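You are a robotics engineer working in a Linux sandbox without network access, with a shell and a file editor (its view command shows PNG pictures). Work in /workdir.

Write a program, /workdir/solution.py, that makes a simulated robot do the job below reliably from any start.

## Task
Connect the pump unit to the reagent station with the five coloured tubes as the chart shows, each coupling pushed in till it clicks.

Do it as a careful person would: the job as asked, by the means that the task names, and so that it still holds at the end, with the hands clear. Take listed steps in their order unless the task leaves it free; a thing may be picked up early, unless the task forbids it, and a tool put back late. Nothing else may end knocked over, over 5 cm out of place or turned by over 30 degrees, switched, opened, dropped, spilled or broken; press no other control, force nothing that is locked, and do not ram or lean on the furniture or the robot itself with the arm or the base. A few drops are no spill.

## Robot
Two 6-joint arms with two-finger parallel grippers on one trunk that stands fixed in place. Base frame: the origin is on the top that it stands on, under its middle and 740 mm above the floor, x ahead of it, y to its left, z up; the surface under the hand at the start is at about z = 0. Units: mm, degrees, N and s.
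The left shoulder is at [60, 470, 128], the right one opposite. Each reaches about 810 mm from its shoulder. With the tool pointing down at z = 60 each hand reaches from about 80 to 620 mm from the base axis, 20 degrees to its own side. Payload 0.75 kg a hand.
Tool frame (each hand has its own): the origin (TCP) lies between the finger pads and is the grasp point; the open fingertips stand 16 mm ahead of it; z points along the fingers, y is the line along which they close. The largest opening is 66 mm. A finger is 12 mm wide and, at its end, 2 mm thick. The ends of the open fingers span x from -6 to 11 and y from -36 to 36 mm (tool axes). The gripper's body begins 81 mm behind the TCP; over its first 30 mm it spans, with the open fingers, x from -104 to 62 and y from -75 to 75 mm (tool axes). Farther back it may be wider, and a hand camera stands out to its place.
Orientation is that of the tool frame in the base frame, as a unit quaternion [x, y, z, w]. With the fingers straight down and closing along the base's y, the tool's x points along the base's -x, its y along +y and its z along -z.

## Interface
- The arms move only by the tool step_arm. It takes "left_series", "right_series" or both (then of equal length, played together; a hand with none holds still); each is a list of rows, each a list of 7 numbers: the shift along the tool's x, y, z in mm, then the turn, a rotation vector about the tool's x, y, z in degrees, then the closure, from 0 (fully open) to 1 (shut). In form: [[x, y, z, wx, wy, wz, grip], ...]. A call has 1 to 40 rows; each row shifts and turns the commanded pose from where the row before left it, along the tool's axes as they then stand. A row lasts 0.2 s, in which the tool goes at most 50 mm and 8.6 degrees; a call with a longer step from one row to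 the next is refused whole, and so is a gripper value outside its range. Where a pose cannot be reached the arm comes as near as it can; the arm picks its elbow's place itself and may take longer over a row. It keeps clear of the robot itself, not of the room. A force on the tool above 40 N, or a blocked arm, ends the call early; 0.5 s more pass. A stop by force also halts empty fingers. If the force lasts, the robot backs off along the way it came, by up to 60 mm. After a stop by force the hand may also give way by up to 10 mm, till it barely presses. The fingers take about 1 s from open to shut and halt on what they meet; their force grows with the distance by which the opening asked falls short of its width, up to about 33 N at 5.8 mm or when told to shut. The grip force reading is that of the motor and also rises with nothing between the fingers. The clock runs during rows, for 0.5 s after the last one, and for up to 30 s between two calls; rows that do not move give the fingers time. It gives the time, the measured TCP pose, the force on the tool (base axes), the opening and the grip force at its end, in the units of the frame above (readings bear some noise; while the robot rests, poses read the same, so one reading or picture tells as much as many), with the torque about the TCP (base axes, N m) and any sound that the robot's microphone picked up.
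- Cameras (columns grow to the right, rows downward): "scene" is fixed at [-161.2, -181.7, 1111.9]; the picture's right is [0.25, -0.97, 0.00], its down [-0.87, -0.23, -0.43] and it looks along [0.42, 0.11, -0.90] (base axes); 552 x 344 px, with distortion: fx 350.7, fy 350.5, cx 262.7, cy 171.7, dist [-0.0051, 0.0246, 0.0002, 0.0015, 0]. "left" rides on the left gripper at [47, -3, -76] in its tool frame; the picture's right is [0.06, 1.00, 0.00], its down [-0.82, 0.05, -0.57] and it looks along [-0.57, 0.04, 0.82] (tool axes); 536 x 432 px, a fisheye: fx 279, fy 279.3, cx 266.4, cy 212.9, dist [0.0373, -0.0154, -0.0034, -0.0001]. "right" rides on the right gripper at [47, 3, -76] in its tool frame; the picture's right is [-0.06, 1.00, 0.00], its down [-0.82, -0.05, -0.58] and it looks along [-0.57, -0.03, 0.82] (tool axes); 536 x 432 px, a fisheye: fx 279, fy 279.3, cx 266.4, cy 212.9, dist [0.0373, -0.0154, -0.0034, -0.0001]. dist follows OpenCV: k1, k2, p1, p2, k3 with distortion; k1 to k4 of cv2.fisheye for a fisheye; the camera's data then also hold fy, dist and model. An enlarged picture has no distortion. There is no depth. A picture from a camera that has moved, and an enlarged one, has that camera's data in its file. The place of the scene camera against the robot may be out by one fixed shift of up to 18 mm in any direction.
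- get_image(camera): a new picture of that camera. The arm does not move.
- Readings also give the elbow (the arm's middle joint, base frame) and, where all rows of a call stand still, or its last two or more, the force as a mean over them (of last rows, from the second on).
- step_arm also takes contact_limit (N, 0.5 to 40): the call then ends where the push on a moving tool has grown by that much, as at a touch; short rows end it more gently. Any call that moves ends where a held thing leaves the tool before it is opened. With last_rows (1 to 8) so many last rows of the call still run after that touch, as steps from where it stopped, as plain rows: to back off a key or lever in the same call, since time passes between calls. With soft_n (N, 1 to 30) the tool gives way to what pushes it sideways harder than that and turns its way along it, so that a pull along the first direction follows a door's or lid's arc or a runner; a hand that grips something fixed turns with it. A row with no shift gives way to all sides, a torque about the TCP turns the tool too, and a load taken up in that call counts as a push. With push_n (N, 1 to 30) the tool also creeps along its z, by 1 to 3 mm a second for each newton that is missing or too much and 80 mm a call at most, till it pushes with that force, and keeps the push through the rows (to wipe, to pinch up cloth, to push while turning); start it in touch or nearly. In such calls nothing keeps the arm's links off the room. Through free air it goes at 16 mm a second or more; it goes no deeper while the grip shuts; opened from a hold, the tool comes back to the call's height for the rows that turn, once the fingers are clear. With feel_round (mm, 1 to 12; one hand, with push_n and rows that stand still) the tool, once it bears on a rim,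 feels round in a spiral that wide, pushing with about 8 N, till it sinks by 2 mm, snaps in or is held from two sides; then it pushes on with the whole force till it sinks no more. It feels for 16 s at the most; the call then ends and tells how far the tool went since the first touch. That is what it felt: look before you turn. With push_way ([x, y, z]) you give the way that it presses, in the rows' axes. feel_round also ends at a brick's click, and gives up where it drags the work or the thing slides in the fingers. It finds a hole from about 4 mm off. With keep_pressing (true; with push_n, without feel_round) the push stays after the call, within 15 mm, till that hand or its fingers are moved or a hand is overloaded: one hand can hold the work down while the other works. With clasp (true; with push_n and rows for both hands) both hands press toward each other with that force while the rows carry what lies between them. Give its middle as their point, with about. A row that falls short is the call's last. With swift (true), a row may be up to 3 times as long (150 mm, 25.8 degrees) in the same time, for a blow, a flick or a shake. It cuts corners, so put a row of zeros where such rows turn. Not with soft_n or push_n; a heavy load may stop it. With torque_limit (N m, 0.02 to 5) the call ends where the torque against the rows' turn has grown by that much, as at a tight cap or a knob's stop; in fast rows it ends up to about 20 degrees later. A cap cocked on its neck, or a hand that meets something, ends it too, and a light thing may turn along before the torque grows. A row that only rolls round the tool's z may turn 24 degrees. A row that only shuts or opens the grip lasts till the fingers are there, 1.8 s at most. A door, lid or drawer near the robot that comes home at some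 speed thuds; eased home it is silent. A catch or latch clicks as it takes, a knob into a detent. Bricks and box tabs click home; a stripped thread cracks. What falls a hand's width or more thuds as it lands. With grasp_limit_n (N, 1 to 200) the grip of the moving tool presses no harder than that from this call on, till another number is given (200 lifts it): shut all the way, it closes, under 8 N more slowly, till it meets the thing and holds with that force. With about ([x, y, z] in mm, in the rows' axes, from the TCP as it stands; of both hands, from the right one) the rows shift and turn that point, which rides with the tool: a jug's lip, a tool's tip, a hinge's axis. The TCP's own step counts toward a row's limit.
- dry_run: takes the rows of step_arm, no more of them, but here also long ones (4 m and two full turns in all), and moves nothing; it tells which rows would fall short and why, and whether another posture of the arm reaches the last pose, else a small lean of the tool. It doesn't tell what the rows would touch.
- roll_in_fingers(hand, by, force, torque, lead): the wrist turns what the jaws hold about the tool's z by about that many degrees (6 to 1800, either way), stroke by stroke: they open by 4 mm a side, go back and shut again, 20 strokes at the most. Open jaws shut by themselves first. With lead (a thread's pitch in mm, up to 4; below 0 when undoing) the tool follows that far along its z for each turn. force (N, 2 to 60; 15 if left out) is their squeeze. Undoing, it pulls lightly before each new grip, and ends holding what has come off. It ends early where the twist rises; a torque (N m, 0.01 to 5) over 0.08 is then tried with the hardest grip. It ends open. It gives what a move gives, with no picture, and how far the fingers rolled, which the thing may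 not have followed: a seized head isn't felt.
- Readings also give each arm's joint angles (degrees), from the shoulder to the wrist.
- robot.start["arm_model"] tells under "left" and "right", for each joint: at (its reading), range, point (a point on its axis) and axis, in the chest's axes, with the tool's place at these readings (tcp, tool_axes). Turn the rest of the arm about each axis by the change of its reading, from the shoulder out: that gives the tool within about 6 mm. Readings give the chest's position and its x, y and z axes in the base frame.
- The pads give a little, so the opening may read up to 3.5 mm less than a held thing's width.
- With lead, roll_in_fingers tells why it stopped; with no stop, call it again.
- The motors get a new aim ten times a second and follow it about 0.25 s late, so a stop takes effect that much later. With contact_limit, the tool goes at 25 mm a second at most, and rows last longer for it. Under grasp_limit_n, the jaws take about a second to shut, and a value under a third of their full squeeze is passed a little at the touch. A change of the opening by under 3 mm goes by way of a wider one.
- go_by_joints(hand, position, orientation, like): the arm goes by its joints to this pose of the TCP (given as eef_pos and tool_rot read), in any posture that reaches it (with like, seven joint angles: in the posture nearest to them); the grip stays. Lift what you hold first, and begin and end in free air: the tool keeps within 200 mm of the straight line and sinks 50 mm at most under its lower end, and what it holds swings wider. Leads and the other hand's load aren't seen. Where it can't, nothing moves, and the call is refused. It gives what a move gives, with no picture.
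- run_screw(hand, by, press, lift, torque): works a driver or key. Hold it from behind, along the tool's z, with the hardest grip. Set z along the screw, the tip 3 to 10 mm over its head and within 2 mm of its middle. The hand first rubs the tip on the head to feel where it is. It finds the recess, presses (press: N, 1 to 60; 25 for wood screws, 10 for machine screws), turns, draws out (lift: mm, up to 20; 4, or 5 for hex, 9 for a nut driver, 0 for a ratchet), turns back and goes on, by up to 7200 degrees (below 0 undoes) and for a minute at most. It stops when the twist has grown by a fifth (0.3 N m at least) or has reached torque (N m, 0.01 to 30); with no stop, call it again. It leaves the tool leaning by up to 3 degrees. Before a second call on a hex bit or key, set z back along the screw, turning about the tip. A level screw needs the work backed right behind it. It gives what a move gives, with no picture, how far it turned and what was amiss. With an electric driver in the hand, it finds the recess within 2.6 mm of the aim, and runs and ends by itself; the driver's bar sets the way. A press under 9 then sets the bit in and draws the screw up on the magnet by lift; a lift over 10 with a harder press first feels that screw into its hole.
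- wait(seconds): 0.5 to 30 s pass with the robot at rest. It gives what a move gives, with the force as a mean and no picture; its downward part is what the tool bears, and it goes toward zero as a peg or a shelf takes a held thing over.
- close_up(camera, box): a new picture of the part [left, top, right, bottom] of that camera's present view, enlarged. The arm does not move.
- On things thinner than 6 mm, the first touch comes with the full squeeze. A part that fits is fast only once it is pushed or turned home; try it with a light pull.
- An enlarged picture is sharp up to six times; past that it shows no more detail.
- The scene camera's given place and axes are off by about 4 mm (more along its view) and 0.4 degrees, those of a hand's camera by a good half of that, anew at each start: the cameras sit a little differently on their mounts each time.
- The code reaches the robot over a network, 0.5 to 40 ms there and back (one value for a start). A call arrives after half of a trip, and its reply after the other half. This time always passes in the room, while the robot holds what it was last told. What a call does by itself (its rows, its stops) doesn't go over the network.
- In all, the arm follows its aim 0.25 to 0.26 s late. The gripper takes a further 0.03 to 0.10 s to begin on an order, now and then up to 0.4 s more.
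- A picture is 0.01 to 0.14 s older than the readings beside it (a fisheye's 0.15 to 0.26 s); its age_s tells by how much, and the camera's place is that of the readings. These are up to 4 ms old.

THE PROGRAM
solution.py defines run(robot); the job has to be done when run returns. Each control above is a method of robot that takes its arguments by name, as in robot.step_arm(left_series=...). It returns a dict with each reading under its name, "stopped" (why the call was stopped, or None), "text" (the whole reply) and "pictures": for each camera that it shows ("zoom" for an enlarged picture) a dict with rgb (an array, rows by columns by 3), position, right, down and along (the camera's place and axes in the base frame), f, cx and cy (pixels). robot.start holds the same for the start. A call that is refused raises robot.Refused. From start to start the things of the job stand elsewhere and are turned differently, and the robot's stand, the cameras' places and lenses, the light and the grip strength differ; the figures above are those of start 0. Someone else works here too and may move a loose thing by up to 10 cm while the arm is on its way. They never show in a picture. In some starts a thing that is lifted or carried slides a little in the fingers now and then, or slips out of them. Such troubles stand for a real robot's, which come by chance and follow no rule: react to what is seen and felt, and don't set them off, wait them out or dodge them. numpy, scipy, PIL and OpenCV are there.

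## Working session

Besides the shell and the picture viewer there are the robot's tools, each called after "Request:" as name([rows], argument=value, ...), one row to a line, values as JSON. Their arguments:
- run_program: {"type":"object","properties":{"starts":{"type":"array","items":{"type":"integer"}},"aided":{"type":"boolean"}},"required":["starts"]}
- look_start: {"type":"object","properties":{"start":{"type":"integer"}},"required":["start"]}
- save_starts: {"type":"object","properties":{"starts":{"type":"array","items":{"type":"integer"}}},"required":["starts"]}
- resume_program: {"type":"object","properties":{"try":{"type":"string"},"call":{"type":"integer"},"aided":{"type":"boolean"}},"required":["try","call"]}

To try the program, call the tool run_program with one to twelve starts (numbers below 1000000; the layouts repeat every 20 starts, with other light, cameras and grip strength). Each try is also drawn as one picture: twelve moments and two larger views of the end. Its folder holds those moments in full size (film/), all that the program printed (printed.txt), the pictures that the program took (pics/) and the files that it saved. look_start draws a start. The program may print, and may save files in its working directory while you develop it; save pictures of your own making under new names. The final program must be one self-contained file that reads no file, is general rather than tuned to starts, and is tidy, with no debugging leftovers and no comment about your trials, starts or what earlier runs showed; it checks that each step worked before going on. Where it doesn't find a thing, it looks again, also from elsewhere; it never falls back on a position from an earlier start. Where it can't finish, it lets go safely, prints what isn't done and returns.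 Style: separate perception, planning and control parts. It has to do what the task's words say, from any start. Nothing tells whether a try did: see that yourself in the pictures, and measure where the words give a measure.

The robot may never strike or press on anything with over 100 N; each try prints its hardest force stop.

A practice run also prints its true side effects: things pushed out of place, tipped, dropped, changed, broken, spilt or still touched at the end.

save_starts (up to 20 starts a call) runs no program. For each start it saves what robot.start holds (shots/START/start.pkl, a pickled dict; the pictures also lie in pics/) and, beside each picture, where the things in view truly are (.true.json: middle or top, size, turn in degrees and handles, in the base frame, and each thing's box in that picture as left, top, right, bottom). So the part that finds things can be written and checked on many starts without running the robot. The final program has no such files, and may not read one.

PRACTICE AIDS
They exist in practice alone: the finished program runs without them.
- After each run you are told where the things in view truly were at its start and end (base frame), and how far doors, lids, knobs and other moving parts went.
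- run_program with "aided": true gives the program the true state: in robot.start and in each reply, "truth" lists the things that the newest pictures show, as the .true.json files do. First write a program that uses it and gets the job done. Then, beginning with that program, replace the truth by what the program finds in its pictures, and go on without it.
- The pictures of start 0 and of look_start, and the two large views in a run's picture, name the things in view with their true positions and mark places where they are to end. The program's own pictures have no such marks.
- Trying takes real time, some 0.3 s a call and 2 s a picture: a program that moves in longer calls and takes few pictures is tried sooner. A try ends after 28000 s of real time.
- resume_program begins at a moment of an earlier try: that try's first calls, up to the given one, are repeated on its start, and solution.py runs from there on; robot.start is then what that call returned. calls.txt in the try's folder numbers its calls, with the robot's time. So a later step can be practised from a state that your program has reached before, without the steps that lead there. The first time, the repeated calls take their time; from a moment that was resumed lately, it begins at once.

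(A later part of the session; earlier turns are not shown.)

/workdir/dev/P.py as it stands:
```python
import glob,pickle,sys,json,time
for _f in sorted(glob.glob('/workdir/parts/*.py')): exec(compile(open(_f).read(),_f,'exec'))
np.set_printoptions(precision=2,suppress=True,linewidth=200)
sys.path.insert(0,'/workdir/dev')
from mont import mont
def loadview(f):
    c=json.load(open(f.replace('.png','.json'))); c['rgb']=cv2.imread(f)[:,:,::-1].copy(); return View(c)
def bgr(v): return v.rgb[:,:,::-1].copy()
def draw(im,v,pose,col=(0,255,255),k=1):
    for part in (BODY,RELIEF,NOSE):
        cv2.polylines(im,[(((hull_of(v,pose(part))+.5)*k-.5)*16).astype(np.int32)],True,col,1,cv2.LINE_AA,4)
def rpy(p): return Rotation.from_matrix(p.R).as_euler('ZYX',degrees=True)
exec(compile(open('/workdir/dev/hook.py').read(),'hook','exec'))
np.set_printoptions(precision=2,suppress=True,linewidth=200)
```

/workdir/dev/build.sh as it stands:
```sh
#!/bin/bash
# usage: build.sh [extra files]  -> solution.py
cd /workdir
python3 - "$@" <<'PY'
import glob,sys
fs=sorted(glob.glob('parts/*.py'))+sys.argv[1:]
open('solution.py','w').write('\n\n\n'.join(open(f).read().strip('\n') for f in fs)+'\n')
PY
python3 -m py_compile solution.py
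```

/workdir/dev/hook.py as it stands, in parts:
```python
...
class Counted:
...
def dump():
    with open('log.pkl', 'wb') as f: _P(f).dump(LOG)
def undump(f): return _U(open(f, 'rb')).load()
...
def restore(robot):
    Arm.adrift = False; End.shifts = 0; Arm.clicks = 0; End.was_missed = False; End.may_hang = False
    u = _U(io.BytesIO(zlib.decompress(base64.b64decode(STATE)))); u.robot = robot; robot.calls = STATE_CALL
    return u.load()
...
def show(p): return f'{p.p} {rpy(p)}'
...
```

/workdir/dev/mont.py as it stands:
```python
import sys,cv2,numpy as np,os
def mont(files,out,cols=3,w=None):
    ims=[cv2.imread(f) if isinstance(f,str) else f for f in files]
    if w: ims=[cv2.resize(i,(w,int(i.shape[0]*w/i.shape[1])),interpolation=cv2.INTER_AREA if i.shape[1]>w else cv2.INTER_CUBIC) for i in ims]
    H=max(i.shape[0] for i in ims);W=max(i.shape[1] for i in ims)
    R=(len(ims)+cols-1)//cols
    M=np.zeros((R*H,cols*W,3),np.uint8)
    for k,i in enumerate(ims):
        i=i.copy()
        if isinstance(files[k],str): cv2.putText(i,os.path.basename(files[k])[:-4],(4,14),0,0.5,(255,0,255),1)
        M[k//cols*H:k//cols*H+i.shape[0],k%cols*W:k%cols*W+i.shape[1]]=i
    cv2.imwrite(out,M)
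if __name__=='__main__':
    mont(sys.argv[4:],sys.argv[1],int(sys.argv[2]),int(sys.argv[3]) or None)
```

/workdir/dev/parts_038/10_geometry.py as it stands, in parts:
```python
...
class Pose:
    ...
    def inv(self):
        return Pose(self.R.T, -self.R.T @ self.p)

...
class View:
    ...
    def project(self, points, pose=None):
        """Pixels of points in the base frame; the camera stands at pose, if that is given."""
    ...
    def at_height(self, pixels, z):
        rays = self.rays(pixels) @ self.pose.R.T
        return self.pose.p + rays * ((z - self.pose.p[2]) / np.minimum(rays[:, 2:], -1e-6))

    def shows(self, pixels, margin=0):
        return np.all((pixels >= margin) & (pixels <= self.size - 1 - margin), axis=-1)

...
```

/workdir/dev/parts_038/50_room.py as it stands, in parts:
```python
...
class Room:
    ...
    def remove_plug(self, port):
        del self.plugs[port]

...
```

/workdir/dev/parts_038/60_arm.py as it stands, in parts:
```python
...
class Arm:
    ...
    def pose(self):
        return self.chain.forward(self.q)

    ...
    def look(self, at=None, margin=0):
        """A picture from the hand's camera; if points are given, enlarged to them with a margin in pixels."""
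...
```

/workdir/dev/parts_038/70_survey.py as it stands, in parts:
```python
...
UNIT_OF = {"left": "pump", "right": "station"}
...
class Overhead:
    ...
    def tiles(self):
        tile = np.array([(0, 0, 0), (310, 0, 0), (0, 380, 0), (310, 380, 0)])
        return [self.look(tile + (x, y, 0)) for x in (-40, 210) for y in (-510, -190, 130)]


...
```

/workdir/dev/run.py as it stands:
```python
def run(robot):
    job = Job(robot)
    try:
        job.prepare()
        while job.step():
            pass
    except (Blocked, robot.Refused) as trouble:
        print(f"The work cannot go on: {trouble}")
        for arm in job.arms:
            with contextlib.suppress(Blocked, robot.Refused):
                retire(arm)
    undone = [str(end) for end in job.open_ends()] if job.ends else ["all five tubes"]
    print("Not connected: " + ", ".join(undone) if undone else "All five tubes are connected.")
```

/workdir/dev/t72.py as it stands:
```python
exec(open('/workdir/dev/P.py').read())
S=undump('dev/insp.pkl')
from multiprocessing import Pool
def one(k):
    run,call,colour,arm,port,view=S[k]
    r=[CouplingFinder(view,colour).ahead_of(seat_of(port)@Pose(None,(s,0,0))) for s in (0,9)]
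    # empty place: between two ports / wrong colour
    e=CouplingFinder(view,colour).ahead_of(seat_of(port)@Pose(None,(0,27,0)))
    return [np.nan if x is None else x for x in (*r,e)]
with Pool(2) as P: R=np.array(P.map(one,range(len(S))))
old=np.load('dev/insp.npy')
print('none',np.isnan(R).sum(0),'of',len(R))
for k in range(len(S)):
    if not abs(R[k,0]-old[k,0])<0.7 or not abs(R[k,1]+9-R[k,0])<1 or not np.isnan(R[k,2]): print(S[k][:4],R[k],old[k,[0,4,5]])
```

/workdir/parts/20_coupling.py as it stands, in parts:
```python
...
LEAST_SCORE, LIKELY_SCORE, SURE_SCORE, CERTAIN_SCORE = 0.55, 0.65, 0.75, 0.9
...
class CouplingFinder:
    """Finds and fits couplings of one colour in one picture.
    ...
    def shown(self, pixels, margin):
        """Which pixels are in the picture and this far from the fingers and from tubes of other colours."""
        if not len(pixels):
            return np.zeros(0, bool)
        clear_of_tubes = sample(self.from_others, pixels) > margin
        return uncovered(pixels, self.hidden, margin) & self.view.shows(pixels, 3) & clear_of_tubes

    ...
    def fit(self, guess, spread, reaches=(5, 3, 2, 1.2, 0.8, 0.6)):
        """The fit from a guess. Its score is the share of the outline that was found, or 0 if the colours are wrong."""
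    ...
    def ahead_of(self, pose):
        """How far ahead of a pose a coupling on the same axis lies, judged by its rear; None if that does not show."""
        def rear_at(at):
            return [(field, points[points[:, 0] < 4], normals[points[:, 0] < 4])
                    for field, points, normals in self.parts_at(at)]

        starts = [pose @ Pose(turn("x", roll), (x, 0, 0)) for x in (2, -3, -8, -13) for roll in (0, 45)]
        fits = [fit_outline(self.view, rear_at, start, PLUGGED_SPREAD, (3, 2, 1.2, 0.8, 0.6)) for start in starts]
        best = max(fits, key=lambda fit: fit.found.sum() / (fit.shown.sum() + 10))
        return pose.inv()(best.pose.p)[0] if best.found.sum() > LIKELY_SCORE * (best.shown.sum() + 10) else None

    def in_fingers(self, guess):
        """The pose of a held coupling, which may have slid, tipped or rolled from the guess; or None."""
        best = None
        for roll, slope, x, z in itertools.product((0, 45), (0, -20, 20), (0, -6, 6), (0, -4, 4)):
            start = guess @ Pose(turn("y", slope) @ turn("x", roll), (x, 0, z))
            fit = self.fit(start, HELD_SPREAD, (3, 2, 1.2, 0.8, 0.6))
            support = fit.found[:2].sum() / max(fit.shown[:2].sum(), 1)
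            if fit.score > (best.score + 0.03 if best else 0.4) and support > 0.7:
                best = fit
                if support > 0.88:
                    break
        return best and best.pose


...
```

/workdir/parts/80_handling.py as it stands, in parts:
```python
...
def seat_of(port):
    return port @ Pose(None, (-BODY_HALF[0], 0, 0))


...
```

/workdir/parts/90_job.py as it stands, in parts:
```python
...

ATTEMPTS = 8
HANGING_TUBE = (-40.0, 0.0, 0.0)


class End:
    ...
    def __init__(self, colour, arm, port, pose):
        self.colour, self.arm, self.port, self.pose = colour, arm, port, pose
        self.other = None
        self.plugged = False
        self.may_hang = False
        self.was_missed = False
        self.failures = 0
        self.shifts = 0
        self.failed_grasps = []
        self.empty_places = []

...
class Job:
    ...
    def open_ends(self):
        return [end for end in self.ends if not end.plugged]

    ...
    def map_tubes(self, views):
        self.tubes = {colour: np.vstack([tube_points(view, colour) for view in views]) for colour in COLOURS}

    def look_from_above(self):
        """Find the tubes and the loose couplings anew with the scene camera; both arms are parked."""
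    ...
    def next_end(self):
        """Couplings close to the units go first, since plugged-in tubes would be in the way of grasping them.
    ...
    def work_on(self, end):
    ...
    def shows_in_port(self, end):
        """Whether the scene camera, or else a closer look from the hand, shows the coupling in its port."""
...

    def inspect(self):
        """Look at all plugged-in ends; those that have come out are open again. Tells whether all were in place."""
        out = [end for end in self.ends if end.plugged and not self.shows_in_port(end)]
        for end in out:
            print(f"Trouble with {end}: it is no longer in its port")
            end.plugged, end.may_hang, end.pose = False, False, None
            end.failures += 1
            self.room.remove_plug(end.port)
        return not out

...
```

View /workdir/v/a.png

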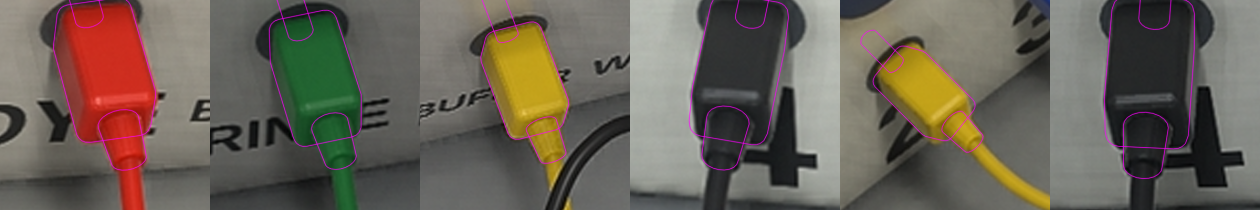

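```bash
cd /workdir && python3 - <<'EOF'
p='parts/20_coupling.py'; s=open(p).read()
old=s[s.index("        best = max(fits, key=lambda fit: fit.found.sum() / (fit.shown.sum() + 10))"):s.index("    def in_fingers")]
new='''        supports = [fit.found.sum() / (fit.shown.sum() + 10) for fit in fits]
        place = self.view.at_height(self.view.project([fits[np.argmax(supports)].pose.p]), pose.p[2])[0]
        return pose.inv()(place)[0] if max(supports) > LEAST_SCORE else None

'''
s=s.replace(old,new)
s=s.replace('''        """How far ahead of a pose a coupling on the same axis lies, judged by its rear; None if that does not show."""''','''        """How far ahead of a level pose a coupling lies on its axis, judged by its rear; None if that does not show."""''')
open(p,'w').write(s)

p='parts/90_job.py'; s=open(p).read()
s=s.replace("ATTEMPTS = 8\n","ATTEMPTS = 8\nLOOSENED = 1.5\n")
s=s.replace("        self.plugged = False\n        self.may_hang","        self.plugged = False\n        self.depth = None\n        self.may_hang")
old=s[s.index("    def inspect(self):"):]
new='''    def is_still_home(self, end, view):
        """Whether a plugged-in end sits as deep as when it was first seen so; a tug on its tube can loosen it."""
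        depth = CouplingFinder(view, end.colour).ahead_of(seat_of(end.port))
        if depth is None:
            return self.shows_in_port(end)
        if end.depth is None:
            end.depth = depth
        return depth > end.depth - LOOSENED

    def inspect(self):
        """Look at all plugged-in ends; those that have come loose are open again."""
        for arm in self.arms:
            row = self.units[UNIT_OF[arm.name]]([(x, y, 0) for x in (-80, 30) for y in (-150, 150)])
            view = self.overhead.look(row)
            for end in self.ends:
                if end.arm is arm and end.plugged and not self.is_still_home(end, view):
                    print(f"Trouble with {end}: it has come loose")
                    end.plugged, end.may_hang, end.was_missed, end.pose, end.depth = False, True, False, None, None
                    end.failures += 1
                    self.room.remove_plug(end.port)

    def step(self):
        """Do the next piece of work and check the outcome. Tells whether there was any."""
        end = self.next_end()
        if end:
            self.work_on(end)
            self.inspect()
            self.look_from_above()
        return end is not None
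'''
s=s.replace(old,new)
open(p,'w').write(s)
EOF
grep -n "def at_height" -A8 parts/10_geometry.py; grep -n "def box_round" -A14 parts/10_geometry.py; cat parts/50_room.py | sed -n 25,84p; time python3 dev/t72.py
```

```text
102:    def at_height(self, pixels, z):
103-        rays = self.rays(pixels) @ self.pose.R.T
104-        return self.pose.p + rays * ((z - self.pose.p[2]) / np.minimum(rays[:, 2:], -1e-6))
105-
106-    def shows(self, pixels, margin=0):
107-        return np.all((pixels >= margin) & (pixels <= self.size - 1 - margin), axis=-1)
108-
109-    def box_round(self, pixels, margin):
110-        """Left, top, right and bottom of the part of the picture that holds these pixels."""
109:    def box_round(self, pixels, margin):
110-        """Left, top, right and bottom of the part of the picture that holds these pixels."""
111-        first = np.clip(pixels.min(0) - margin, 0, self.size - 41)
112-        last = np.clip(pixels.max(0) + margin, first + 40, self.size - 1)
113-        return [int(v) for v in (*first, *last)]
114-
115-    def scale_at(self, point):
116-        """Pixels per millimetre at the point's distance."""
117-        return self.focal[0] / np.linalg.norm(point - self.pose.p)
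118-
119-
120-def sample(image, pixels):
121-    """The image's values at fractional pixels."""
122-    flat = np.asarray(pixels, np.float32).reshape(-1, pixels.shape[-2], 2)
123-    values = cv2.remap(image, flat, None, cv2.INTER_LINEAR, borderMode=cv2.BORDER_REPLICATE)
    """Points on the gripper's hull, in the tool's frame."""
    share = np.linspace(0, 1, 8)[:, None, None]
    edges = [finger[:4] * (1 - share) + finger[[5, 4, 6, 7]] * share for finger in fingers(opening)]
    return np.vstack([HAND_BODY, *(e.reshape(-1, 3) for e in edges)])


class Box:
    def __init__(self, pose, low, high):
        self.half = (np.array(high) - low) / 2
        self.inward = (pose @ Pose(None, low + self.half)).inv()

    def distance(self, points):
        beyond = np.abs(self.inward(points)) - self.half
        return np.linalg.norm(np.maximum(beyond, 0), axis=-1) + np.minimum(beyond.max(-1), 0)


class Room:
    """The fixed things, and the couplings that have been plugged in. The units stand midway between two side walls."""

    def __init__(self):
        self.units = [Box(Pose(), (NEAREST_FACE, -380, 0), (700, 380, 265))]
        self.walls = np.clip(BAY, -NEAREST_WALL, NEAREST_WALL)
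        self.plugs = {}

    @property
    def boxes(self):
        return [*self.units, *self.plugs.values()]

    def place_units(self, units):
        self.units = [Box(pose.shifted(-UP * pose.p[2]), *box)
                      for name, pose in units.items() for box in UNIT_BOXES[name]]
        self.walls = np.clip(BAY + np.mean([pose.p[1] for pose in units.values()]), *BAY)

    def add_plug(self, port):
        self.plugs[port] = Box(port, (RELIEF_END - BODY_HALF[0], -9, -9), (0, 9, 9))

    def remove_plug(self, port):
        del self.plugs[port]

    def hides(self, points, eye):
        """Which of the points have a box between them and the eye."""
        sight = points + np.linspace(0, 0.45, 60)[:, None, None] * (eye - points)
        return np.min([box.distance(sight) for box in self.boxes], axis=(0, 1)) < 0

    def distance(self, points):
        """How far each point is from the nearest thing other than the table."""
        xy = points[..., :2]
        feet = np.linalg.norm(xy[..., None, :] - ARM_FEET, axis=-1).min(-1) - FOOT_RADIUS
        walls = np.minimum(xy[..., 1] - self.walls[0], self.walls[1] - xy[..., 1])
        return np.min([walls, np.linalg.norm(xy, axis=-1) - POLE_RADIUS, np.maximum(feet, points[..., 2] - 130),
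                       *(box.distance(points) for box in self.boxes)], axis=0)

    def clearance(self, chain, q, hand):
        """The least distance of an arm at these joint angles, with these points on its tool, from the room's things."""
        tool, joints, _ = chain.links(q)
        elbow, wrist = joints[2], joints[4]
        share = np.linspace(0, 1, 7)[:, None]
        middles = np.vstack([elbow + share * (wrist - elbow), wrist + share * 0.4 * (tool.p - wrist)])
        radii = np.r_[ELBOW_RADIUS, np.full(len(middles) - 1, FOREARM_RADIUS)]
        return min(self.distance(tool(hand)).min(), (self.distance(middles) - radii).min())
none [  0   0 390] of 390
('028_start140', 454, 'green', 'right') [-0.09 -8.04   nan] [-0.09  1.   76.  ]
('028_start141', 411, 'black', 'left') [ 2.15 -2.11   nan] [-0.02  0.76 67.  ]
('028_start145', 494, 'black', 'left') [ 1.84 -3.1    nan] [ 1.79  0.85 61.  ]
('028_start147', 475, 'blue', 'right') [ 1.46 -7.54   nan] [-3.66  0.98 65.  ]
('028_start151', 483, 'black', 'left') [-0.24 -8.18   nan] [-0.16  0.92 78.  ]
('031_start160', 458, 'black', 'left') [ 0.48 -6.96   nan] [ 0.39  0.9  79.  ]
('031_start165', 468, 'black', 'left') [ 1.72 -3.38   nan] [ 1.72  0.81 63.  ]
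('031_start172', 508, 'black', 'left') [ 0.36 -8.64   nan] [-0.6   0.93 74.  ]
('031_start177', 457, 'green', 'left') [ 0.68 -6.91   nan] [ 0.81  0.86 71.  ]
('037_start215', 384, 'black', 'left') [ 0.89 -8.1    nan] [ 1.62  0.98 56.  ]
('037_start215', 386, 'red', 'left') [ 2.05 -6.63   nan] [ 3.08  0.91 56.  ]
('039_start229', 442, 'black', 'left') [ 0.46 -5.99   nan] [ 0.11  0.93 71.  ]
('039_start231', 440, 'black', 'left') [ 0.76 -5.84   nan] [ 0.89  0.96 73.  ]
real	1m2.859s
user	2m2.344s
sys	0m1.141s
```

```bash
cd /workdir && cat > dev/t74.py <<'EOF'
exec(open('/workdir/dev/P.py').read())
from multiprocessing import Pool
def run(d):
    L=undump(d+'/log.pkl'); J=[e for e in L if e['kind']=='job'][0]
    plugged=[]; rows={}; cur=None
    for e in L:
        if e['kind']=='pick': cur=(e['colour'],e['arm'])
        if e['kind']=='pushed' and e['ok']: plugged.append([x for x in J['ends'] if x[:2]==cur][0])
        if e['kind']=='view' and not e['arm']:
            v=e['view']
            for colour,arm,port,_ in plugged:
                if v.shows(v.project(port([(-55,0,0),(5,0,0),(-20,25,0),(-20,-25,0)])),3).all():
                    key=(colour,arm,*v.pose.R[:,2].round(3))
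                    if any(k[:2]==key[:2] and k!=key for k in rows): continue
                    x=CouplingFinder(v,colour).ahead_of(seat_of(port))
                    rows.setdefault(key,[]).append(np.nan if x is None else x)
    return d,rows
n=0; dev=[]
with Pool(2) as P:
    for d,rows in P.imap(run,sys.argv[1:]):
        for k,r in rows.items():
            r=np.array(r); n+=len(r); dev+=list(r[1:]-r[0])
            if not np.ptp(r)<0.8: print(d,k[:2],r.round(1))
print(n,np.nanpercentile(dev,[0.5,5,50,95,99.5]))
EOF
time python3 dev/t74.py runs/039_* runs/037_* runs/035_* runs/031_* runs/028_start14[17]
sed -i 's/End.may_hang = False$/End.may_hang = False; End.depth = None/' dev/hook.py; awk 'length>120{print FILENAME": "FNR}' parts/*.py
```

```text
runs/039_start229 ('red', 'right') [1.2 0.8 1.3 1.2 0.8 1.3 1.2 0.7 1.2 1.5 0.7 1.3 1.2 0.7 1.2 1.2 0.6 1.  1.2 0.6 1.1 1.2 0.8 1.2 1.4 0.6 1.1 0.3 0.2 0.3 0.2 0.2]
runs/039_start229 ('blue', 'left') [ 1.   0.4  0.7  1.   0.6  0.6  1.   0.4  0.6  1.1  0.4  0.6  0.9  0.4  0.5  0.8  0.4  0.4  0.9  0.3  0.4  0.7  0.3  0.3  0.1  0.1  0.1  0.1 -0. ]
runs/039_start229 ('green', 'right') [ 0.5 -0.1  0.4  0.2 -0.1  0.4  0.1 -0.1  0.4  0.2 -0.2  0.4  0.3 -0.   0.4  0.3 -0.2  0.4  0.1 -0.1  0.5 -0.5 -0.5 -0.5 -0.6]
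runs/039_start229 ('green', 'left') [1.3 0.7 0.8 1.3 0.9 0.8 1.4 0.9 0.9 1.2 0.8 1.  1.3 0.9 0.8 1.4 0.8 0.8 0.4 0.4 0.4]
runs/039_start229 ('blue', 'right') [ 1.1  0.4  0.9  0.9  0.7  0.7  0.8  0.5  0.9  1.1  0.7  0.9  0.1  0.   0.1 -0. ]
runs/039_start229 ('yellow', 'left') [ 0.5  0.1  0.2  0.1 -0.1  0.1 -0.3 -0.3 -0.3 -0.4]
runs/039_start231 ('red', 'right') [1.7 1.4 1.6 1.8 1.3 1.5 1.7 1.3 1.5 1.7 1.3 1.7 1.8 1.3 1.6 1.7 1.3 1.6 1.7 1.3 1.6 1.6 1.3 1.7 1.7 1.4 1.8 0.8 0.7 0.9 0.7 0.8]
runs/039_start231 ('red', 'left') [2.2 2.3 2.3 2.2 2.2 2.3 2.2 2.  2.3 2.2 1.8 2.3 2.2 1.8 2.3 2.1 1.8 2.2 2.1 2.  2.3 2.1 1.8 2.3 1.3 1.1 1.4 0.9 1.3 1.3]
runs/039_start231 ('blue', 'right') [0.8 1.3 0.9 1.3 0.9 1.3 1.  1.2 1.  1.2 1.  1.3 1.  1.3 0.3 0.3 0.5 0.5 0.5 0.4]
runs/039_start231 ('blue', 'left') [2.1 1.4 1.8 2.  1.4 2.  1.8 1.4 2.  1.9 1.3 2.  1.9 1.5 2.1 2.  1.4 2.1 1.  1.  0.9 0.9 0.8]
runs/039_start231 ('green', 'right') [1.4 1.1 1.2 1.5 1.1 1.3 1.3 0.9 1.1 1.3 1.  1.1 0.6 0.5 0.7 0.5 0.7 0.6]
runs/039_start231 ('yellow', 'left') [1.4 0.9 1.1 1.1 0.8 1.  1.  0.8 1.  0.5 0.4 0.4 0.3 0.3]
runs/039_start231 ('green', 'left') [1.7 1.9 1.1 1.1 1.  0.9]
runs/039_start247 ('red', 'right') [2.2 2.4 2.1 2.4 2.2 2.6 2.1 2.3 2.  2.2 2.  2.3 2.  2.3 2.  2.6 1.9 2.2 1.7 2.2 1.5 1.4 1.6 1.4 1.4]
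runs/039_start247 ('blue', 'right') [2.2 2.7 2.2 2.3 2.1 2.3 2.1 2.2 2.3 2.2 1.7 1.7 1.8 1.6]
runs/039_start247 ('green', 'right') [2.7 2.8 2.3 2.6 2.3 2.6 1.8 1.8 1.9 1.8]
runs/039_start249 ('red', 'right') [ 1.2  0.6  0.9  1.2  0.5  1.   0.6 -0.1  0.2  0.7 -0.   0.2  0.7  0.1  0.4  0.8  0.   0.3  1.   0.1  0.3  1.   0.1  0.6  1.   0.2  0.6  1.   0.2  0.9  1.   0.2  0.6 -0.3 -0.3 -0.2 -0.3 -0.3]
runs/039_start249 ('green', 'left') [1.5 1.3 1.1 1.6 1.2 1.  1.6 1.1 1.1 1.6 1.1 1.  1.7 1.2 1.1 1.4 1.1 1.1 1.5 1.2 0.9 1.5 1.1 1.1 1.5 1.1 1.  1.5 1.1 1.  0.7 0.7 0.7]
runs/039_start249 ('green', 'right') [1.  0.6 0.9 1.  0.5 0.9 1.2 0.6 0.9 0.9 0.8 1.1 0.8 0.4 1.  1.  0.3 1.  1.1 0.6 0.8 1.2 0.6 0.8 1.1 0.6 0.8 0.1 0.1 0.1 0.1]
runs/039_start249 ('blue', 'left') [1.2 0.8 0.8 1.2 0.8 0.9 1.2 0.7 0.8 1.1 0.8 0.7 1.2 0.8 0.8 1.1 0.8 0.8 1.1 0.6 0.8 1.2 0.8 0.8 0.5 0.4 0.5 0.4 0.4]
runs/039_start249 ('black', 'right') [-0.3 -0.3 -0.4 -0.4 -0.4 -3.9 -4.2 -4.1 -4.1]
runs/039_start249 ('blue', 'right') [1.  0.6 1.  1.1 0.6 1.1 1.1 0.6 1.  1.1 0.6 0.9 1.  0.6 0.9 0.3 0.3 0.4 0.3]
runs/039_start251 ('red', 'right') [1.9 1.9 1.3 1.7 1.8 1.3 1.9 1.8 1.2 1.7 1.6 1.2 1.7 1.7 1.3 1.7 1.7 1.3 1.8 1.7 1.2 1.6 1.6 1.3 1.7 1.6 1.1 0.7 0.9 0.7 1.  0.9]
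runs/039_start251 ('red', 'left') [1.6 1.6 1.4 1.4 1.5 1.3 1.4 1.4 1.4 1.5 1.4 1.4 1.4 1.7 1.3 1.5 0.8 0.5 0.8 0.6 0.5]
runs/039_start251 ('blue', 'right') [1.2 0.8 0.7 1.1 1.1 0.7 1.3 1.  0.7 1.1 1.1 0.6 1.1 1.  0.8 1.1 1.1 0.8 1.2 1.  0.8 0.5 0.5 0.6 0.4 0.4]
runs/039_start251 ('green', 'right') [1.4 1.4 0.7 1.6 1.4 0.8 1.5 1.3 0.7 1.8 1.4 0.9 0.4 0.5 0.4 0.5 0.7]
runs/037_start215 ('black', 'left') [2.5 2.3 2.5 2.2 2.3 2.1 2.3 2.1 2.3 1.9 2.5 1.9 2.3 1.9 2.3 1.9 2.5 1.8 1.1 1.1 0.9 0.9]
runs/037_start215 ('red', 'right') [3.3 3.1 2.9 3.1 3.1 3.  2.9 2.9 2.1 2.  2.1 1.8 2.1]
runs/037_start215 ('black', 'right') [3.  2.9 2.8 2.8 2.8 2.8 2.8 2.2 2.1 2.2]
runs/037_start215 ('red', 'left') [4.7 3.4 4.7 3.5 4.8 3.3 4.6 3.3 5.  3.4 4.  3.3 1.9 1.8 1.7 2.1]
runs/037_start215 ('blue', 'right') [2.8 3.1 2.7 3.1 2.7 3.  2.7 3.  2.7 3.  2.  2.  2.2 1.9]
runs/037_start215 ('green', 'left') [1.7 1.6 0.2 1.4 1.6 1.3 0.5 1.3 0.3 0.5 0.6]
runs/037_start215 ('yellow', 'right') [2.9 3.  2.3 2.2 1.9 2.3]
runs/037_start215 ('blue', 'left') [2.7 2.1 1.2 1.  0.9 0.8 0.9]
runs/037_start217 ('red', 'left') [ 0.9  0.7  1.   0.7  0.7  0.7  0.8  0.7  0.9  0.7  0.9  0.6  0.9  0.6  0.3  0.5  0.1 -0.1]
runs/037_start217 ('green', 'right') [2.1 2.1 2.1 2.3 2.  2.  2.5 2.1 2.1 2.2 2.  2.2 1.6 1.7 1.4 1.5]
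runs/037_start217 ('green', 'left') [1.1 1.6 1.1 1.2 1.7 1.1 1.7 1.7 1.1 0.8 0.8 0.8]
runs/037_start220 ('red', 'right') [0.9 0.9 0.8 0.5 0.8 0.7 0.7 0.6 0.6 0.5 0.5 0.3 0.5 0.3 0.5 0.3 0.1 0.3 0.2 0.4]
runs/037_start227 ('red', 'right') [2.8 2.8 2.2 2.8 2.8 2.3 2.4 2.8 2.1 2.7 2.7 2.3 2.2 2.2 2.  2.3 2.2 1.9 2.3 2.2 1.9 1.9 2.2 1.9 1.9 2.3 1.9 1.8 2.2 1.9 1.8 2.2 1.9 1.5 1.8 2.1 1.9 1.4 1.5 1.3 1.6 1.4]
runs/037_start227 ('black', 'right') [2.4 2.  1.7 2.1 1.8 1.7 2.  1.9 1.7 2.1 1.9 1.8 2.1 1.9 1.7 2.1 2.  1.7 2.  1.9 1.7 2.  1.9 1.7 2.  2.  1.6 2.  2.  1.7 1.7 1.  0.7 0.5 0.3 0.4 0.3]
runs/037_start227 ('red', 'left') [3.7 2.5 2.6 3.6 2.8 2.5 3.5 2.6 2.5 3.5 2.7 2.4 3.1 2.6 2.4 3.6 2.6 2.5 3.6 2.4 2.2 3.6 2.4 2.4 3.6 2.6 2.4 2.3 1.7 2.3 1.8 1.8]
runs/037_start227 ('blue', 'right') [2.2 2.4 1.9 2.5 2.1 1.9 2.5 2.1 1.8 2.5 2.2 1.9 2.4 2.1 1.9 2.2 2.2 1.7 2.3 2.1 1.8 1.5 2.3 2.1 1.8 1.6 1.6 1.6 1.4 1.5 1.7]
runs/037_start227 ('blue', 'left') [2.5 2.  1.7 2.2 2.  1.7 2.8 1.9 1.7 2.2 2.  1.7 2.3 2.2 1.7 2.3 2.  1.7 2.1 2.  1.7 1.5 1.6 1.6 1.6 1.7]
runs/037_start227 ('green', 'right') [2.6 2.4 1.9 2.6 2.5 1.8 2.4 2.6 1.9 2.5 2.6 1.7 2.3 2.4 1.7 1.7 2.3 2.2 1.7 1.5 1.7 1.6 1.8 1.5 1.6]
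runs/037_start228 ('red', 'left') [1.3 1.7 1.9 1.2 1.8 1.8 1.3 1.6 1.8 1.3 1.7 1.8 1.3 1.6 1.7 1.3 1.5 1.7 1.3 1.6 1.7 1.3 1.6 1.7 1.3 1.6 1.8 1.  0.8 1.  0.9 1.  1. ]
runs/037_start228 ('red', 'right') [1.7 1.4 1.5 1.7 1.3 1.7 1.7 1.3 1.7 1.7 1.3 1.7 1.7 1.3 1.6 1.7 1.3 1.7 1.6 1.3 1.5 1.6 1.3 1.7 0.8 0.8 0.8 0.7 0.7]
runs/037_start228 ('blue', 'right') [2.2 2.3 2.1 2.3 2.2 2.  2.  2.2 1.8 2.1 2.4 1.8 2.  2.1 1.8 2.1 2.3 1.8 2.1 2.1 1.9 1.1 1.1 1.2 1.2 1.2 1.1]
runs/037_start228 ('blue', 'left') [2.6 1.8 2.3 2.6 1.9 2.2 2.5 1.9 2.3 2.6 1.9 2.3 2.6 2.  2.5 2.5 1.9 2.3 1.4 1.4 1.3 1.4 1.3]
runs/037_start228 ('black', 'left') [1.6 1.5 1.6 1.5 1.5 1.5 1.4 1.5 1.5 1.5 0.9 0.9 0.9 0.8 0.9 0.8]
runs/037_start228 ('green', 'left') [3.1 2.9 3.1 3.2 2.8 3.  3.3 2.8 3.1 2.9 2.8 2.9 2.4 2.2 2.1 2.1]
runs/037_start228 ('green', 'right') [1.9 1.4 1.8 0.9 0.9 0.9 0.8 1.  0.8]
runs/035_start180 ('red', 'right') [1.4 1.4 1.4 1.4 1.4 1.4 1.3 1.3 1.3 1.4 1.3 1.4 1.3 1.2 1.3 1.2 1.2 1.4 0.7 0.7 0.6 0.6 0.7]
runs/035_start180 ('red', 'left') [1.3 1.3 1.1 1.4 0.9 1.3 0.8 1.3 0.9 1.2 0.9 1.1 0.9 1.1 0.9 0.8 0.3 0.3 0.3 0.2]
runs/035_start200 ('red', 'left') [1.6 1.2 1.6 1.1 1.4 1.2 1.5 1.1 1.4 1.2 1.3 1.1 1.4 1.1 0.7 0.7 0.8 0.7]
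runs/035_start205 ('red', 'right') [3.2 3.2 3.  3.3 3.1 3.1 3.1 3.2 2.9 2.4 2.5 2.6 2.5 2.5 2.6 2.4 2.4 2.4 2.5 2.4 2.6 2.5 2.4 2.5 2.4 2.4 2.5 2.1 2.  2.  2.1 2. ]
runs/035_start205 ('red', 'left') [3.3 2.7 2.5 3.  2.8 2.7 3.3 2.8 2.7 3.  2.6 2.7 3.  2.6 2.7 3.  2.6 2.7 3.2 2.8 2.7 2.4 2.9 2.9 3.5]
runs/035_start205 ('blue', 'right') [3.6 3.7 3.1 3.7 3.8 3.  3.5 3.6 3.1 3.5 3.6 3.  3.5 3.6 3.  3.6 3.4 3.1 2.7 2.7 2.7 2.8]
runs/035_start205 ('green', 'right') [3.6 3.7 3.1 3.7 3.3 3.1 3.5 3.5 2.9 2.6 2.7 2.4 2.6]
runs/035_start205 ('yellow', 'left') [2.2 2.1 2.1 2.7 1.8 1.7 1.9 1.8 1.8 1.8]
runs/035_start205 ('yellow', 'right') [2.6 2.2 1.6 1.8 1.9 1.7]
runs/035_start207 ('black', 'left') [1.6 1.6 1.9 1.7 1.6 1.6 1.6 1.5 1.6 1.5 1.6 1.5 1.6 1.5 1.6 1.5 1.9 1.6 2.  1.5 1.5 1.4 1.1 1.2 1.2 1.2]
runs/035_start207 ('blue', 'left') [2.  2.1 1.8 1.9 1.8 2.1 1.9 2.1 1.9 2.1 2.  1.9 1.8 2.  1.3 1.3 1.2 1.2 1.2]
runs/035_start207 ('green', 'left') [2.1 2.3 2.1 2.2 2.  2.3 1.5 1.3 1.3]
runs/031_start160 ('green', 'right') [1.  0.5 1.  0.5 1.  0.6 1.  0.6 1.  0.7 0.9 0.7 1.1 0.7 0.9 0.5 1.  0.6 0.1 0.3 0.2 0.3]
runs/031_start160 ('red', 'right') [1.4 1.2 0.9 1.3 1.1 0.8 1.3 1.1 0.8 1.3 1.1 0.8 1.2 0.7 0.8 1.3 1.1 0.8 1.2 1.  0.8 1.2 1.  0.8 0.4 0.5 0.5 0.5 0.7]
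runs/031_start160 ('red', 'left') [1.8 1.5 1.4 1.8 1.6 1.5 1.8 1.6 1.5 1.8 1.6 1.5 1.8 1.6 1.5 1.8 1.6 1.5 1.8 1.6 1.5 0.9 1.2 0.8 1. ]
runs/031_start162 ('red', 'left') [ 0.3  0.2  0.2  0.3  0.2  0.3  0.3  0.1  0.1 -0.6 -0.6 -0.6 -0.6]
runs/031_start162 ('red', 'right') [ 1.   0.6  0.8  1.   0.4  0.8  1.   0.4  0.6  0.9  0.4  0.6  0.9  0.4  0.7  0.7  0.3  0.5  0.8  0.4  0.5  0.8  0.4  0.5 -0.  -0.1 -0.1 -0.1 -0.1]
runs/031_start162 ('blue', 'right') [ 0.6 -0.1  0.2  0.7 -0.   0.2  0.2 -0.1  0.2  0.3 -0.1  0.1  0.2 -0.1  0.1  0.6 -0.1  0.1  0.2 -0.1  0.2 -0.5 -0.4 -0.4 -0.5]
runs/031_start162 ('blue', 'left') [ 0.7  0.3  0.3  0.7  0.1  0.3  0.7  0.1  0.1  0.6  0.1  0.2  0.4  0.2  0.2 -0.2 -0.2 -0.4 -0.3 -0.3]
runs/031_start162 ('green', 'right') [ 0.7  0.2  0.5  0.7  0.2  0.9 -0.1 -0.2 -0.1 -0.1]
runs/031_start162 ('green', 'left') [1.3 0.8 0.9 0.4 0.5 0.4]
runs/031_start164 ('red', 'right') [ 1.   0.7  0.9  0.8  0.6  0.9  0.7  0.6  0.9  0.7  0.6  0.8  0.6  0.3  0.5  0.5  0.3  0.5  0.4  0.3  0.5  0.4  0.3  0.4  0.4  0.3  0.5 -0.2 -0.4 -0.2 -0.3 -0.3]
runs/031_start164 ('red', 'left') [ 1.4  0.4  1.   1.4  0.4  0.9  1.3  0.4  0.9  1.5  0.3  0.7  1.5  0.3  0.7  1.2  0.3  0.7  1.2  0.3  0.7  1.2  0.3  0.6  0.1 -0.3  0.1  0. ]
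runs/031_start164 ('black', 'left') [0.4 0.5 1.2 1.3 0.5 0.8 1.  0.5 0.7 1.3 0.5 0.7 1.3 0.5 0.7 0.9 0.5 0.8 0.3 0.3 0.2 0.2 0.2]
runs/031_start164 ('blue', 'right') [ 0.3  0.5  0.2  0.4  0.1  0.3  0.1  0.2 -0.   0.2 -0.4 -0.5 -0.2 -0.3 -0.5]
runs/031_start164 ('blue', 'left') [1.4 0.9 1.8 1.4 1.1 1.9 1.3 1.  1.8 1.3 1.2 1.5 0.6 0.5 0.3 0.3 0.3]
runs/031_start164 ('yellow', 'right') [ 0.7  0.5  0.8  0.6  0.4  0.8  0.8  0.4  0.7 -0.  -0.1 -0.  -0.1 -0.1]
runs/031_start164 ('green', 'left') [1.8 1.6 2.2 1.8 1.5 2.2 1.3 1.2 0.8]
runs/031_start164 ('green', 'right') [ 0.7  0.3  0.8  0.  -0.2  0.   0.2 -0.1]
runs/031_start165 ('black', 'left') [ 0.5 -2.5 -2.4  0.7 -8.4 -8.4 -2.4  0.1  0.3  1.7  1.7  1.7]
runs/031_start165 ('red', 'right') [ 1.2  1.   0.3  0.3  0.2 -0.2 -0.2 -0.1 -0.6 -0.6 -0.6]
runs/031_start165 ('blue', 'right') [2.  2.  1.9 1.8 1.7 1.7 1.4 1.2]
runs/031_start168 ('black', 'left') [0.6 0.5 1.3 1.4 0.8 0.9 0.8 0.7]
runs/031_start169 ('red', 'right') [ 1.5  1.2  1.2  1.2  0.8  1.2  1.2  0.9  1.1  1.2  0.8  1.   1.2  0.9  1.2  1.2  0.8  1.   1.2  0.8  1.3  1.2  0.8  0.9  1.2  0.8  1.1  1.3  0.7  1.2  0.6  0.1  0.3  0.5  0.1  0.2  0.5  0.1  0.1
 -0.4  0.3  0.   0.1  0.5  0.1  0.1  0.4  0.1  0.1  0.4  0.1  0.1  0.3  0.   0.1 -0.2 -0.3 -0.3 -0.3]
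runs/031_start169 ('green', 'right') [1.1 0.7 0.7 1.2 0.5 0.9 0.9 0.8 0.7 1.3 0.8 0.7 0.8 0.7 1.  0.9 0.7 1.  1.4 0.6 0.8 1.  0.7 0.7 1.  0.8 0.6 1.  0.6 0.9 0.6 0.7 0.5 0.7 0.8 1.  0.9 0.6 0.6 0.9 0.6 0.9 1.1 0.7 0.5 0.9 0.5 1.5 1.
 0.6 0.6 0.2 0.1 0.2 0.2]
runs/031_start169 ('green', 'left') [1.1 0.8 0.9 1.3 0.7 0.9 1.7 0.8 0.8 1.2 0.8 0.9 1.1 0.8 0.8 1.3 0.8 0.8 1.4 0.8 0.8 1.1 0.8 0.7 1.3 0.7 0.9 1.3 0.7 0.8 1.1 0.7 0.8 1.3 0.7 0.8 1.2 0.7 0.7 0.9 0.7 0.8 1.2 0.7 0.7 1.2 0.7 0.7 0.3
 0.4 0.3]
runs/031_start169 ('blue', 'left') [ 0.9  0.1  0.3  0.9 -0.1  0.2  0.8 -0.1  0.2  1.   0.1  0.3  0.9  0.1  0.1  1.1  0.   0.1  0.9  0.2  0.4  0.7  0.1  0.3  0.5  0.1  0.6  0.7  0.   0.4  0.6  0.1  0.2  0.8  0.   0.4  0.8  0.1  0.3
  0.7  0.1  0.4  0.8  0.   0.4 -0.1 -0.1 -0.2 -0.3 -0.3]
runs/031_start169 ('yellow', 'left') [ 0.2 -0.1  0.2  0.2 -0.1  0.1  0.3 -0.2 -0.2  0.2 -0.3 -0.2  0.1 -0.2 -0.1  0.4 -0.2 -0.2  0.1 -0.2 -0.   0.4 -0.2 -0.2  0.1 -0.3 -0.1 -0.2 -0.2 -0.4 -0.4]
runs/031_start169 ('blue', 'right') [1.1 0.8 0.7 0.7 0.4 0.6 1.  0.5 0.5 0.7 0.5 0.6 0.9 0.5 0.7 1.  0.5 0.6 0.7 0.5 0.7 0.7 0.3 0.6 0.  0.1 0.1 0.1]
runs/031_start169 ('black', 'left') [ 0.3 -0.1 -0.   0.2 -0.1 -0.   0.2 -0.1 -0.1  0.3 -0.1  0.   0.3 -0.1 -0.   0.4 -0.1 -0.1 -0.1 -0.4 -0.2 -0.4]
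runs/031_start172 ('red', 'left') [1.1 1.1 0.9 0.9 0.9 0.9 0.9 0.8 0.9 0.7 0.5 0.4 0.2 0.2]
runs/031_start172 ('red', 'right') [1.4 1.2 1.1 1.2 1.2 1.2 1.  1.2 1.3 1.1 0.6 0.9 1.1 1.2 1.1 1.  1.6 1.  1.  0.5 0.5 0.5 0.5 0.5]
runs/031_start172 ('green', 'right') [1.1 1.3 0.7 1.1 0.6 1.1 0.4 0.4 0.5 0.4]
runs/031_start174 ('red', 'left') [2.6 2.5 2.7 3.  2.5 2.9 2.5 3.  2.5 2.9 2.5 2.9 2.3 2.8 2.6 2.8 2.5 2.9 1.7 1.8 1.6 1.7]
runs/031_start174 ('red', 'right') [2.  1.8 1.5 1.7 1.4 1.4 1.9 1.5 1.3 1.7 1.5 1.2 2.  1.5 1.3 1.8 1.4 1.4 1.6 1.7 1.4 1.8 1.5 1.4 1.1 1.  1.  1.  1. ]
runs/031_start174 ('blue', 'right') [1.8 2.3 1.4 2.3 2.1 1.7 1.9 2.  2.  1.9 2.2 1.5 2.  2.3 1.4 2.  2.3 1.8 1.8 2.2 1.7 1.5 1.6 1.3 1.6]
runs/031_start174 ('green', 'right') [2.  2.4 1.8 1.2 1.5 1.2 1.3]
runs/031_start175 ('red', 'right') [4.3 4.3 4.4 4.1 4.4 4.1 4.3 4.1 4.3 4.1 4.3 4.1 4.2 4.1 4.4 4.2 4.2 4.1 3.2 3.3 3.4 3.4 3.5]
runs/031_start175 ('red', 'left') [3.7 3.4 3.5 3.7 3.8 3.3 4.  3.2 3.7 3.6 3.7 3.8 3.7 3.6 4.  3.5 3.1 2.5 3.6 2.6 3.2]
runs/031_start175 ('blue', 'right') [4.2 4.1 4.2 3.9 4.2 4.1 4.3 4.1 4.2 4.2 3.4 3.6 3.6 3.2 3.4 3.6]
runs/031_start175 ('black', 'right') [3.7 3.7 3.8 3.4 3.  3.1 3.2 3.1]
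runs/031_start175 ('green', 'right') [4.4 4.3 4.1 4.2 4.2 4.1 3.2 3.3 3.4 3.5 3.2 3.4]
runs/031_start176 ('red', 'right') [ 1.1  0.8  1.2  1.   0.7  1.1  0.9  0.3  0.7  0.7  0.3  0.7  0.9  0.3  0.7  0.6  0.4  0.7  0.6  0.4  0.7  0.8  0.4  0.8  0.8  0.4  0.8 -0.  -0.2 -0.  -0.3 -0.2]
runs/031_start176 ('red', 'left') [ 0.6 -0.5 -0.1  0.6 -0.6  0.1  0.6 -0.6 -0.   0.6 -0.6  0.9  0.6 -0.5  1.5  0.6 -0.6  0.7  0.6 -0.6  0.4  0.5 -0.6  1.3 -0.7 -0.9 -0.8 -0.8]
runs/031_start176 ('blue', 'left') [ 1.2  1.2  1.7  1.   0.8  1.5  1.1  0.7  1.1  1.2  0.7  1.5  1.1  0.7  1.9  1.5  1.3  1.5  0.2  0.  -0.  -0.1 -0.1]
runs/031_start176 ('green', 'left') [1.8 1.7 2.1 1.7 1.6 1.9 1.7 1.8 2.1 1.7 1.8 1.9 1.6 1.7 1.9 1.4 1.1 1.1]
runs/031_start176 ('black', 'left') [ 0.3 -0.2  0.3  0.3 -0.3  0.1  0.2 -0.3  0.1  0.2 -0.3  0.1 -0.5 -0.6 -0.7 -0.7]
runs/031_start176 ('black', 'right') [ 0.5  0.1  0.4  0.1  0.4  0.1 -0.3 -0.3 -0.3]
runs/031_start176 ('green', 'right') [ 1.   0.4  0.7  1.   0.4  0.6  0.1 -0.1  0.1  0.1 -0. ]
runs/031_start176 ('yellow', 'left') [1.2 1.3 0.7 1.5 0.7 0.3 0.2 0.3]
runs/031_start177 ('red', 'right') [1.7 1.4 1.9 1.7 1.3 1.8 1.7 1.3 1.7 1.7 1.3 1.8 1.7 1.3 1.7 1.6 1.2 1.7 1.6 1.2 1.6 1.6 1.2 1.6 0.9 0.9 1.  0.7 0.9]
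runs/031_start177 ('red', 'left') [2.  1.6 1.9 1.6 1.8 1.5 1.8 1.5 1.8 1.5 1.8 1.5 1.8 1.5 0.9 0.6 0.8 0.7]
runs/031_start177 ('black', 'left') [1.1 0.7 1.  0.6 1.  0.6 1.  0.7 1.  0.7 1.  0.6 0.6 0.5 0.4 0.3]
runs/031_start177 ('blue', 'right') [1.6 1.1 1.8 1.7 1.1 1.9 1.5 1.1 2.  1.6 1.2 1.8 1.5 1.1 1.9 0.9 0.9 1.  0.9]
runs/031_start177 ('green', 'right') [1.5 1.4 1.5 1.4 1.5 1.7 1.5 1.2 1.7 1.4 1.2 1.8 0.8 0.8 0.9 0.9]
runs/031_start177 ('green', 'left') [1.6 1.4 1.6 1.7 1.5 1.4 2.  1.6 1.6 0.7 0.7 0.5]
runs/031_start177 ('blue', 'left') [2.4 1.1 2.1 0.7 0.7 0.6 0.6 0.5]
runs/031_start179 ('blue', 'left') [0.9 1.3 0.8 1.2 0.7 1.  0.7 1.  0.6 1.  0.8 0.9 0.8 1.1 0.7 0.9 0.7 0.9 0.4 0.3 0.3 0.3]
runs/028_start141 ('red', 'left') [3.2 3.1 3.1 3.1 3.1 3.  3.  3.  2.9 1.8 2. ]
runs/028_start141 ('red', 'right') [3.6 3.5 3.6 3.5 3.6 3.3 3.6 3.3 3.5 3.2 3.5 3.1 3.4 3.1 3.3 3.1 2.3 2.3 2.3]
runs/028_start141 ('blue', 'left') [2.8 2.6 2.5 2.4 2.3 2.3 2.3 1.7 1.6 1.4]
runs/028_start141 ('black', 'left') [3.7 3.5 3.5 3.4 3.5 3.5 2.2 2.2 2.3]
runs/028_start147 ('black', 'left') [1.6 1.4 1.4 1.3 1.2 1.2 1.2 1.2 1.1 1.3 0.8 0.8 0.7]
4154 [-1.88 -1.11 -0.26  0.18  0.57]
real	3m42.312s
user	7m7.840s
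sys	0m2.480s
```

```bash
cd /workdir && cat > dev/e5.py <<'EOF'
def run(robot):
    robot = Counted(robot)
    job = restore(robot)
    try:
        job.map_tubes(job.overhead.tiles())
        job.inspect()
        print([round(e.depth, 1) for e in job.ends])
        for e in job.ends:
            if (e.colour, e.arm.name) == ('black', 'right'): e.depth = -0.3
            if (e.colour, e.arm.name) == ('blue', 'left'): e.depth += 3
        job.inspect()
        while job.step(): print([e.depth and round(e.depth, 1) for e in job.ends])
        print('open:', [str(e) for e in job.open_ends()])
    finally:
        dump()
EOF
dev/build.sh dev/hook.py dev/state.py dev/e5.py
```

```text
(no output)
```

Request:
resume_program(try="039_start249", call=497)

```text
start 249: the program ran to its end; ended at 933 s after 76 calls; force stops 0; side effects: none; picture: runs/041_start249/film.png
truly, at the start (base frame, mm): blue tube middle [268.0, 58.0, 5.0]; blue coupling middle [296.0, 344.0, 8.0], turned -6.0 degrees; blue coupling middle [190.0, -216.0, 8.0], turned 155.0 degrees; green tube middle [218.0, -135.0, 4.0]; green coupling middle [229.0, 152.0, 8.0], turned 29.0 degrees; green coupling middle [229.0, -422.0, 8.0], turned -87.0 degrees; red tube middle [208.0, 64.0, 4.0]; red coupling middle [157.0, 347.0, 8.0], turned 134.0 degrees; red coupling middle [265.0, -218.0, 9.0], turned -75.0 degrees; yellow tube middle [70.0, -12.0, 3.0]; yellow coupling middle [114.0, 271.0, 8.0], turned 69.0 degrees; yellow coupling middle [33.0, -297.0, 8.0], turned -34.0 degrees; black tube middle [92.0, 60.0, 4.0]; black coupling middle [13.0, 336.0, 8.0], turned -47.0 degrees; black coupling middle [146.0, -222.0, 8.0], turned -56.0 degrees
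truly, at the end (base frame, mm): blue tube middle [188.0, 48.0, 25.0]; blue coupling middle [298.0, 110.0, 60.0], turned -90.0 degrees; blue coupling middle [298.0, -102.0, 60.0], turned -128.0 degrees; green tube middle [189.0, 25.0, 25.0]; green coupling middle [298.0, 218.0, 60.0], turned 2.0 degrees; green coupling middle [298.0, -156.0, 60.0], turned 141.0 degrees; red tube middle [166.0, -83.0, 24.0]; red coupling middle [298.0, 2.0, 60.0], turned 32.0 degrees; red coupling middle [298.0, -210.0, 60.0], turned 175.0 degrees; yellow tube middle [198.0, -49.0, 41.0]; yellow coupling middle [298.0, 164.0, 60.0], turned -72.0 degrees; yellow coupling middle [298.0, -264.0, 60.0], turned -146.0 degrees; black tube middle [205.0, -126.0, 48.0]; black coupling middle [298.0, 56.0, 60.0], turned -7.0 degrees; black coupling middle [298.0, -318.0, 60.0], turned -74.0 degrees
[np.float64(0.6), np.float64(0.1), np.float64(0.4), np.float64(-0.5), np.float64(0.4), np.float64(0.3), np.float64(0.3), np.float64(-4.0), np.float64(0.2), np.float64(-0.3)]
Trouble with the blue coupling for the pump: it has come loose
Trouble with the black coupling for the station: it has come loose
[np.float64(0.6), np.float64(0.1), np.float64(0.4), np.float64(-0.5), np.float64(0.5), np.float64(0.3), np.float64(0.3), None, np.float64(0.2), np.float64(-0.3)]
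[np.float64(0.6), np.float64(0.1), np.float64(0.4), np.float64(-0.5), np.float64(0.5), np.float64(0.3), np.float64(0.3), np.float64(-0.1), np.float64(0.2), np.float64(-0.3)]
open: []
```

```bash
cd /workdir && dev/build.sh dev/run.py && awk 'length>120{print FILENAME": "FNR}' solution.py; python3 - <<'EOF'
import ast,re,collections
s=open('/workdir/solution.py').read(); t=ast.parse(s)
words=collections.Counter(re.findall(r'[A-Za-z_]\w*',s))
names=set()
for n in ast.walk(t):
    if isinstance(n,(ast.FunctionDef,ast.ClassDef)): names.add(n.name)
for n in t.body:
    if isinstance(n,ast.Assign):
        for x in ast.walk(n):
            if isinstance(x,ast.Name) and isinstance(x.ctx,ast.Store): names.add(x.id)
print('unused',[n for n in names if words[n]<2 and not n.startswith('__')])
print(len(s.splitlines()), re.findall(r'open\(|pickle|truth|import \w+',s))
EOF
grep -n -i "trial\|start 0\|earlier run\|debug" solution.py; rm -rf dev/parts_042; cp -r parts dev/parts_042; cp solution.py dev/solution_042_clean.py
```

```text
unused ['run']
2100 ['import contextlib', 'import functools', 'import itertools', 'import cv2', 'import numpy', 'import least_squares', 'import KDTree', 'import Rotation']
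```

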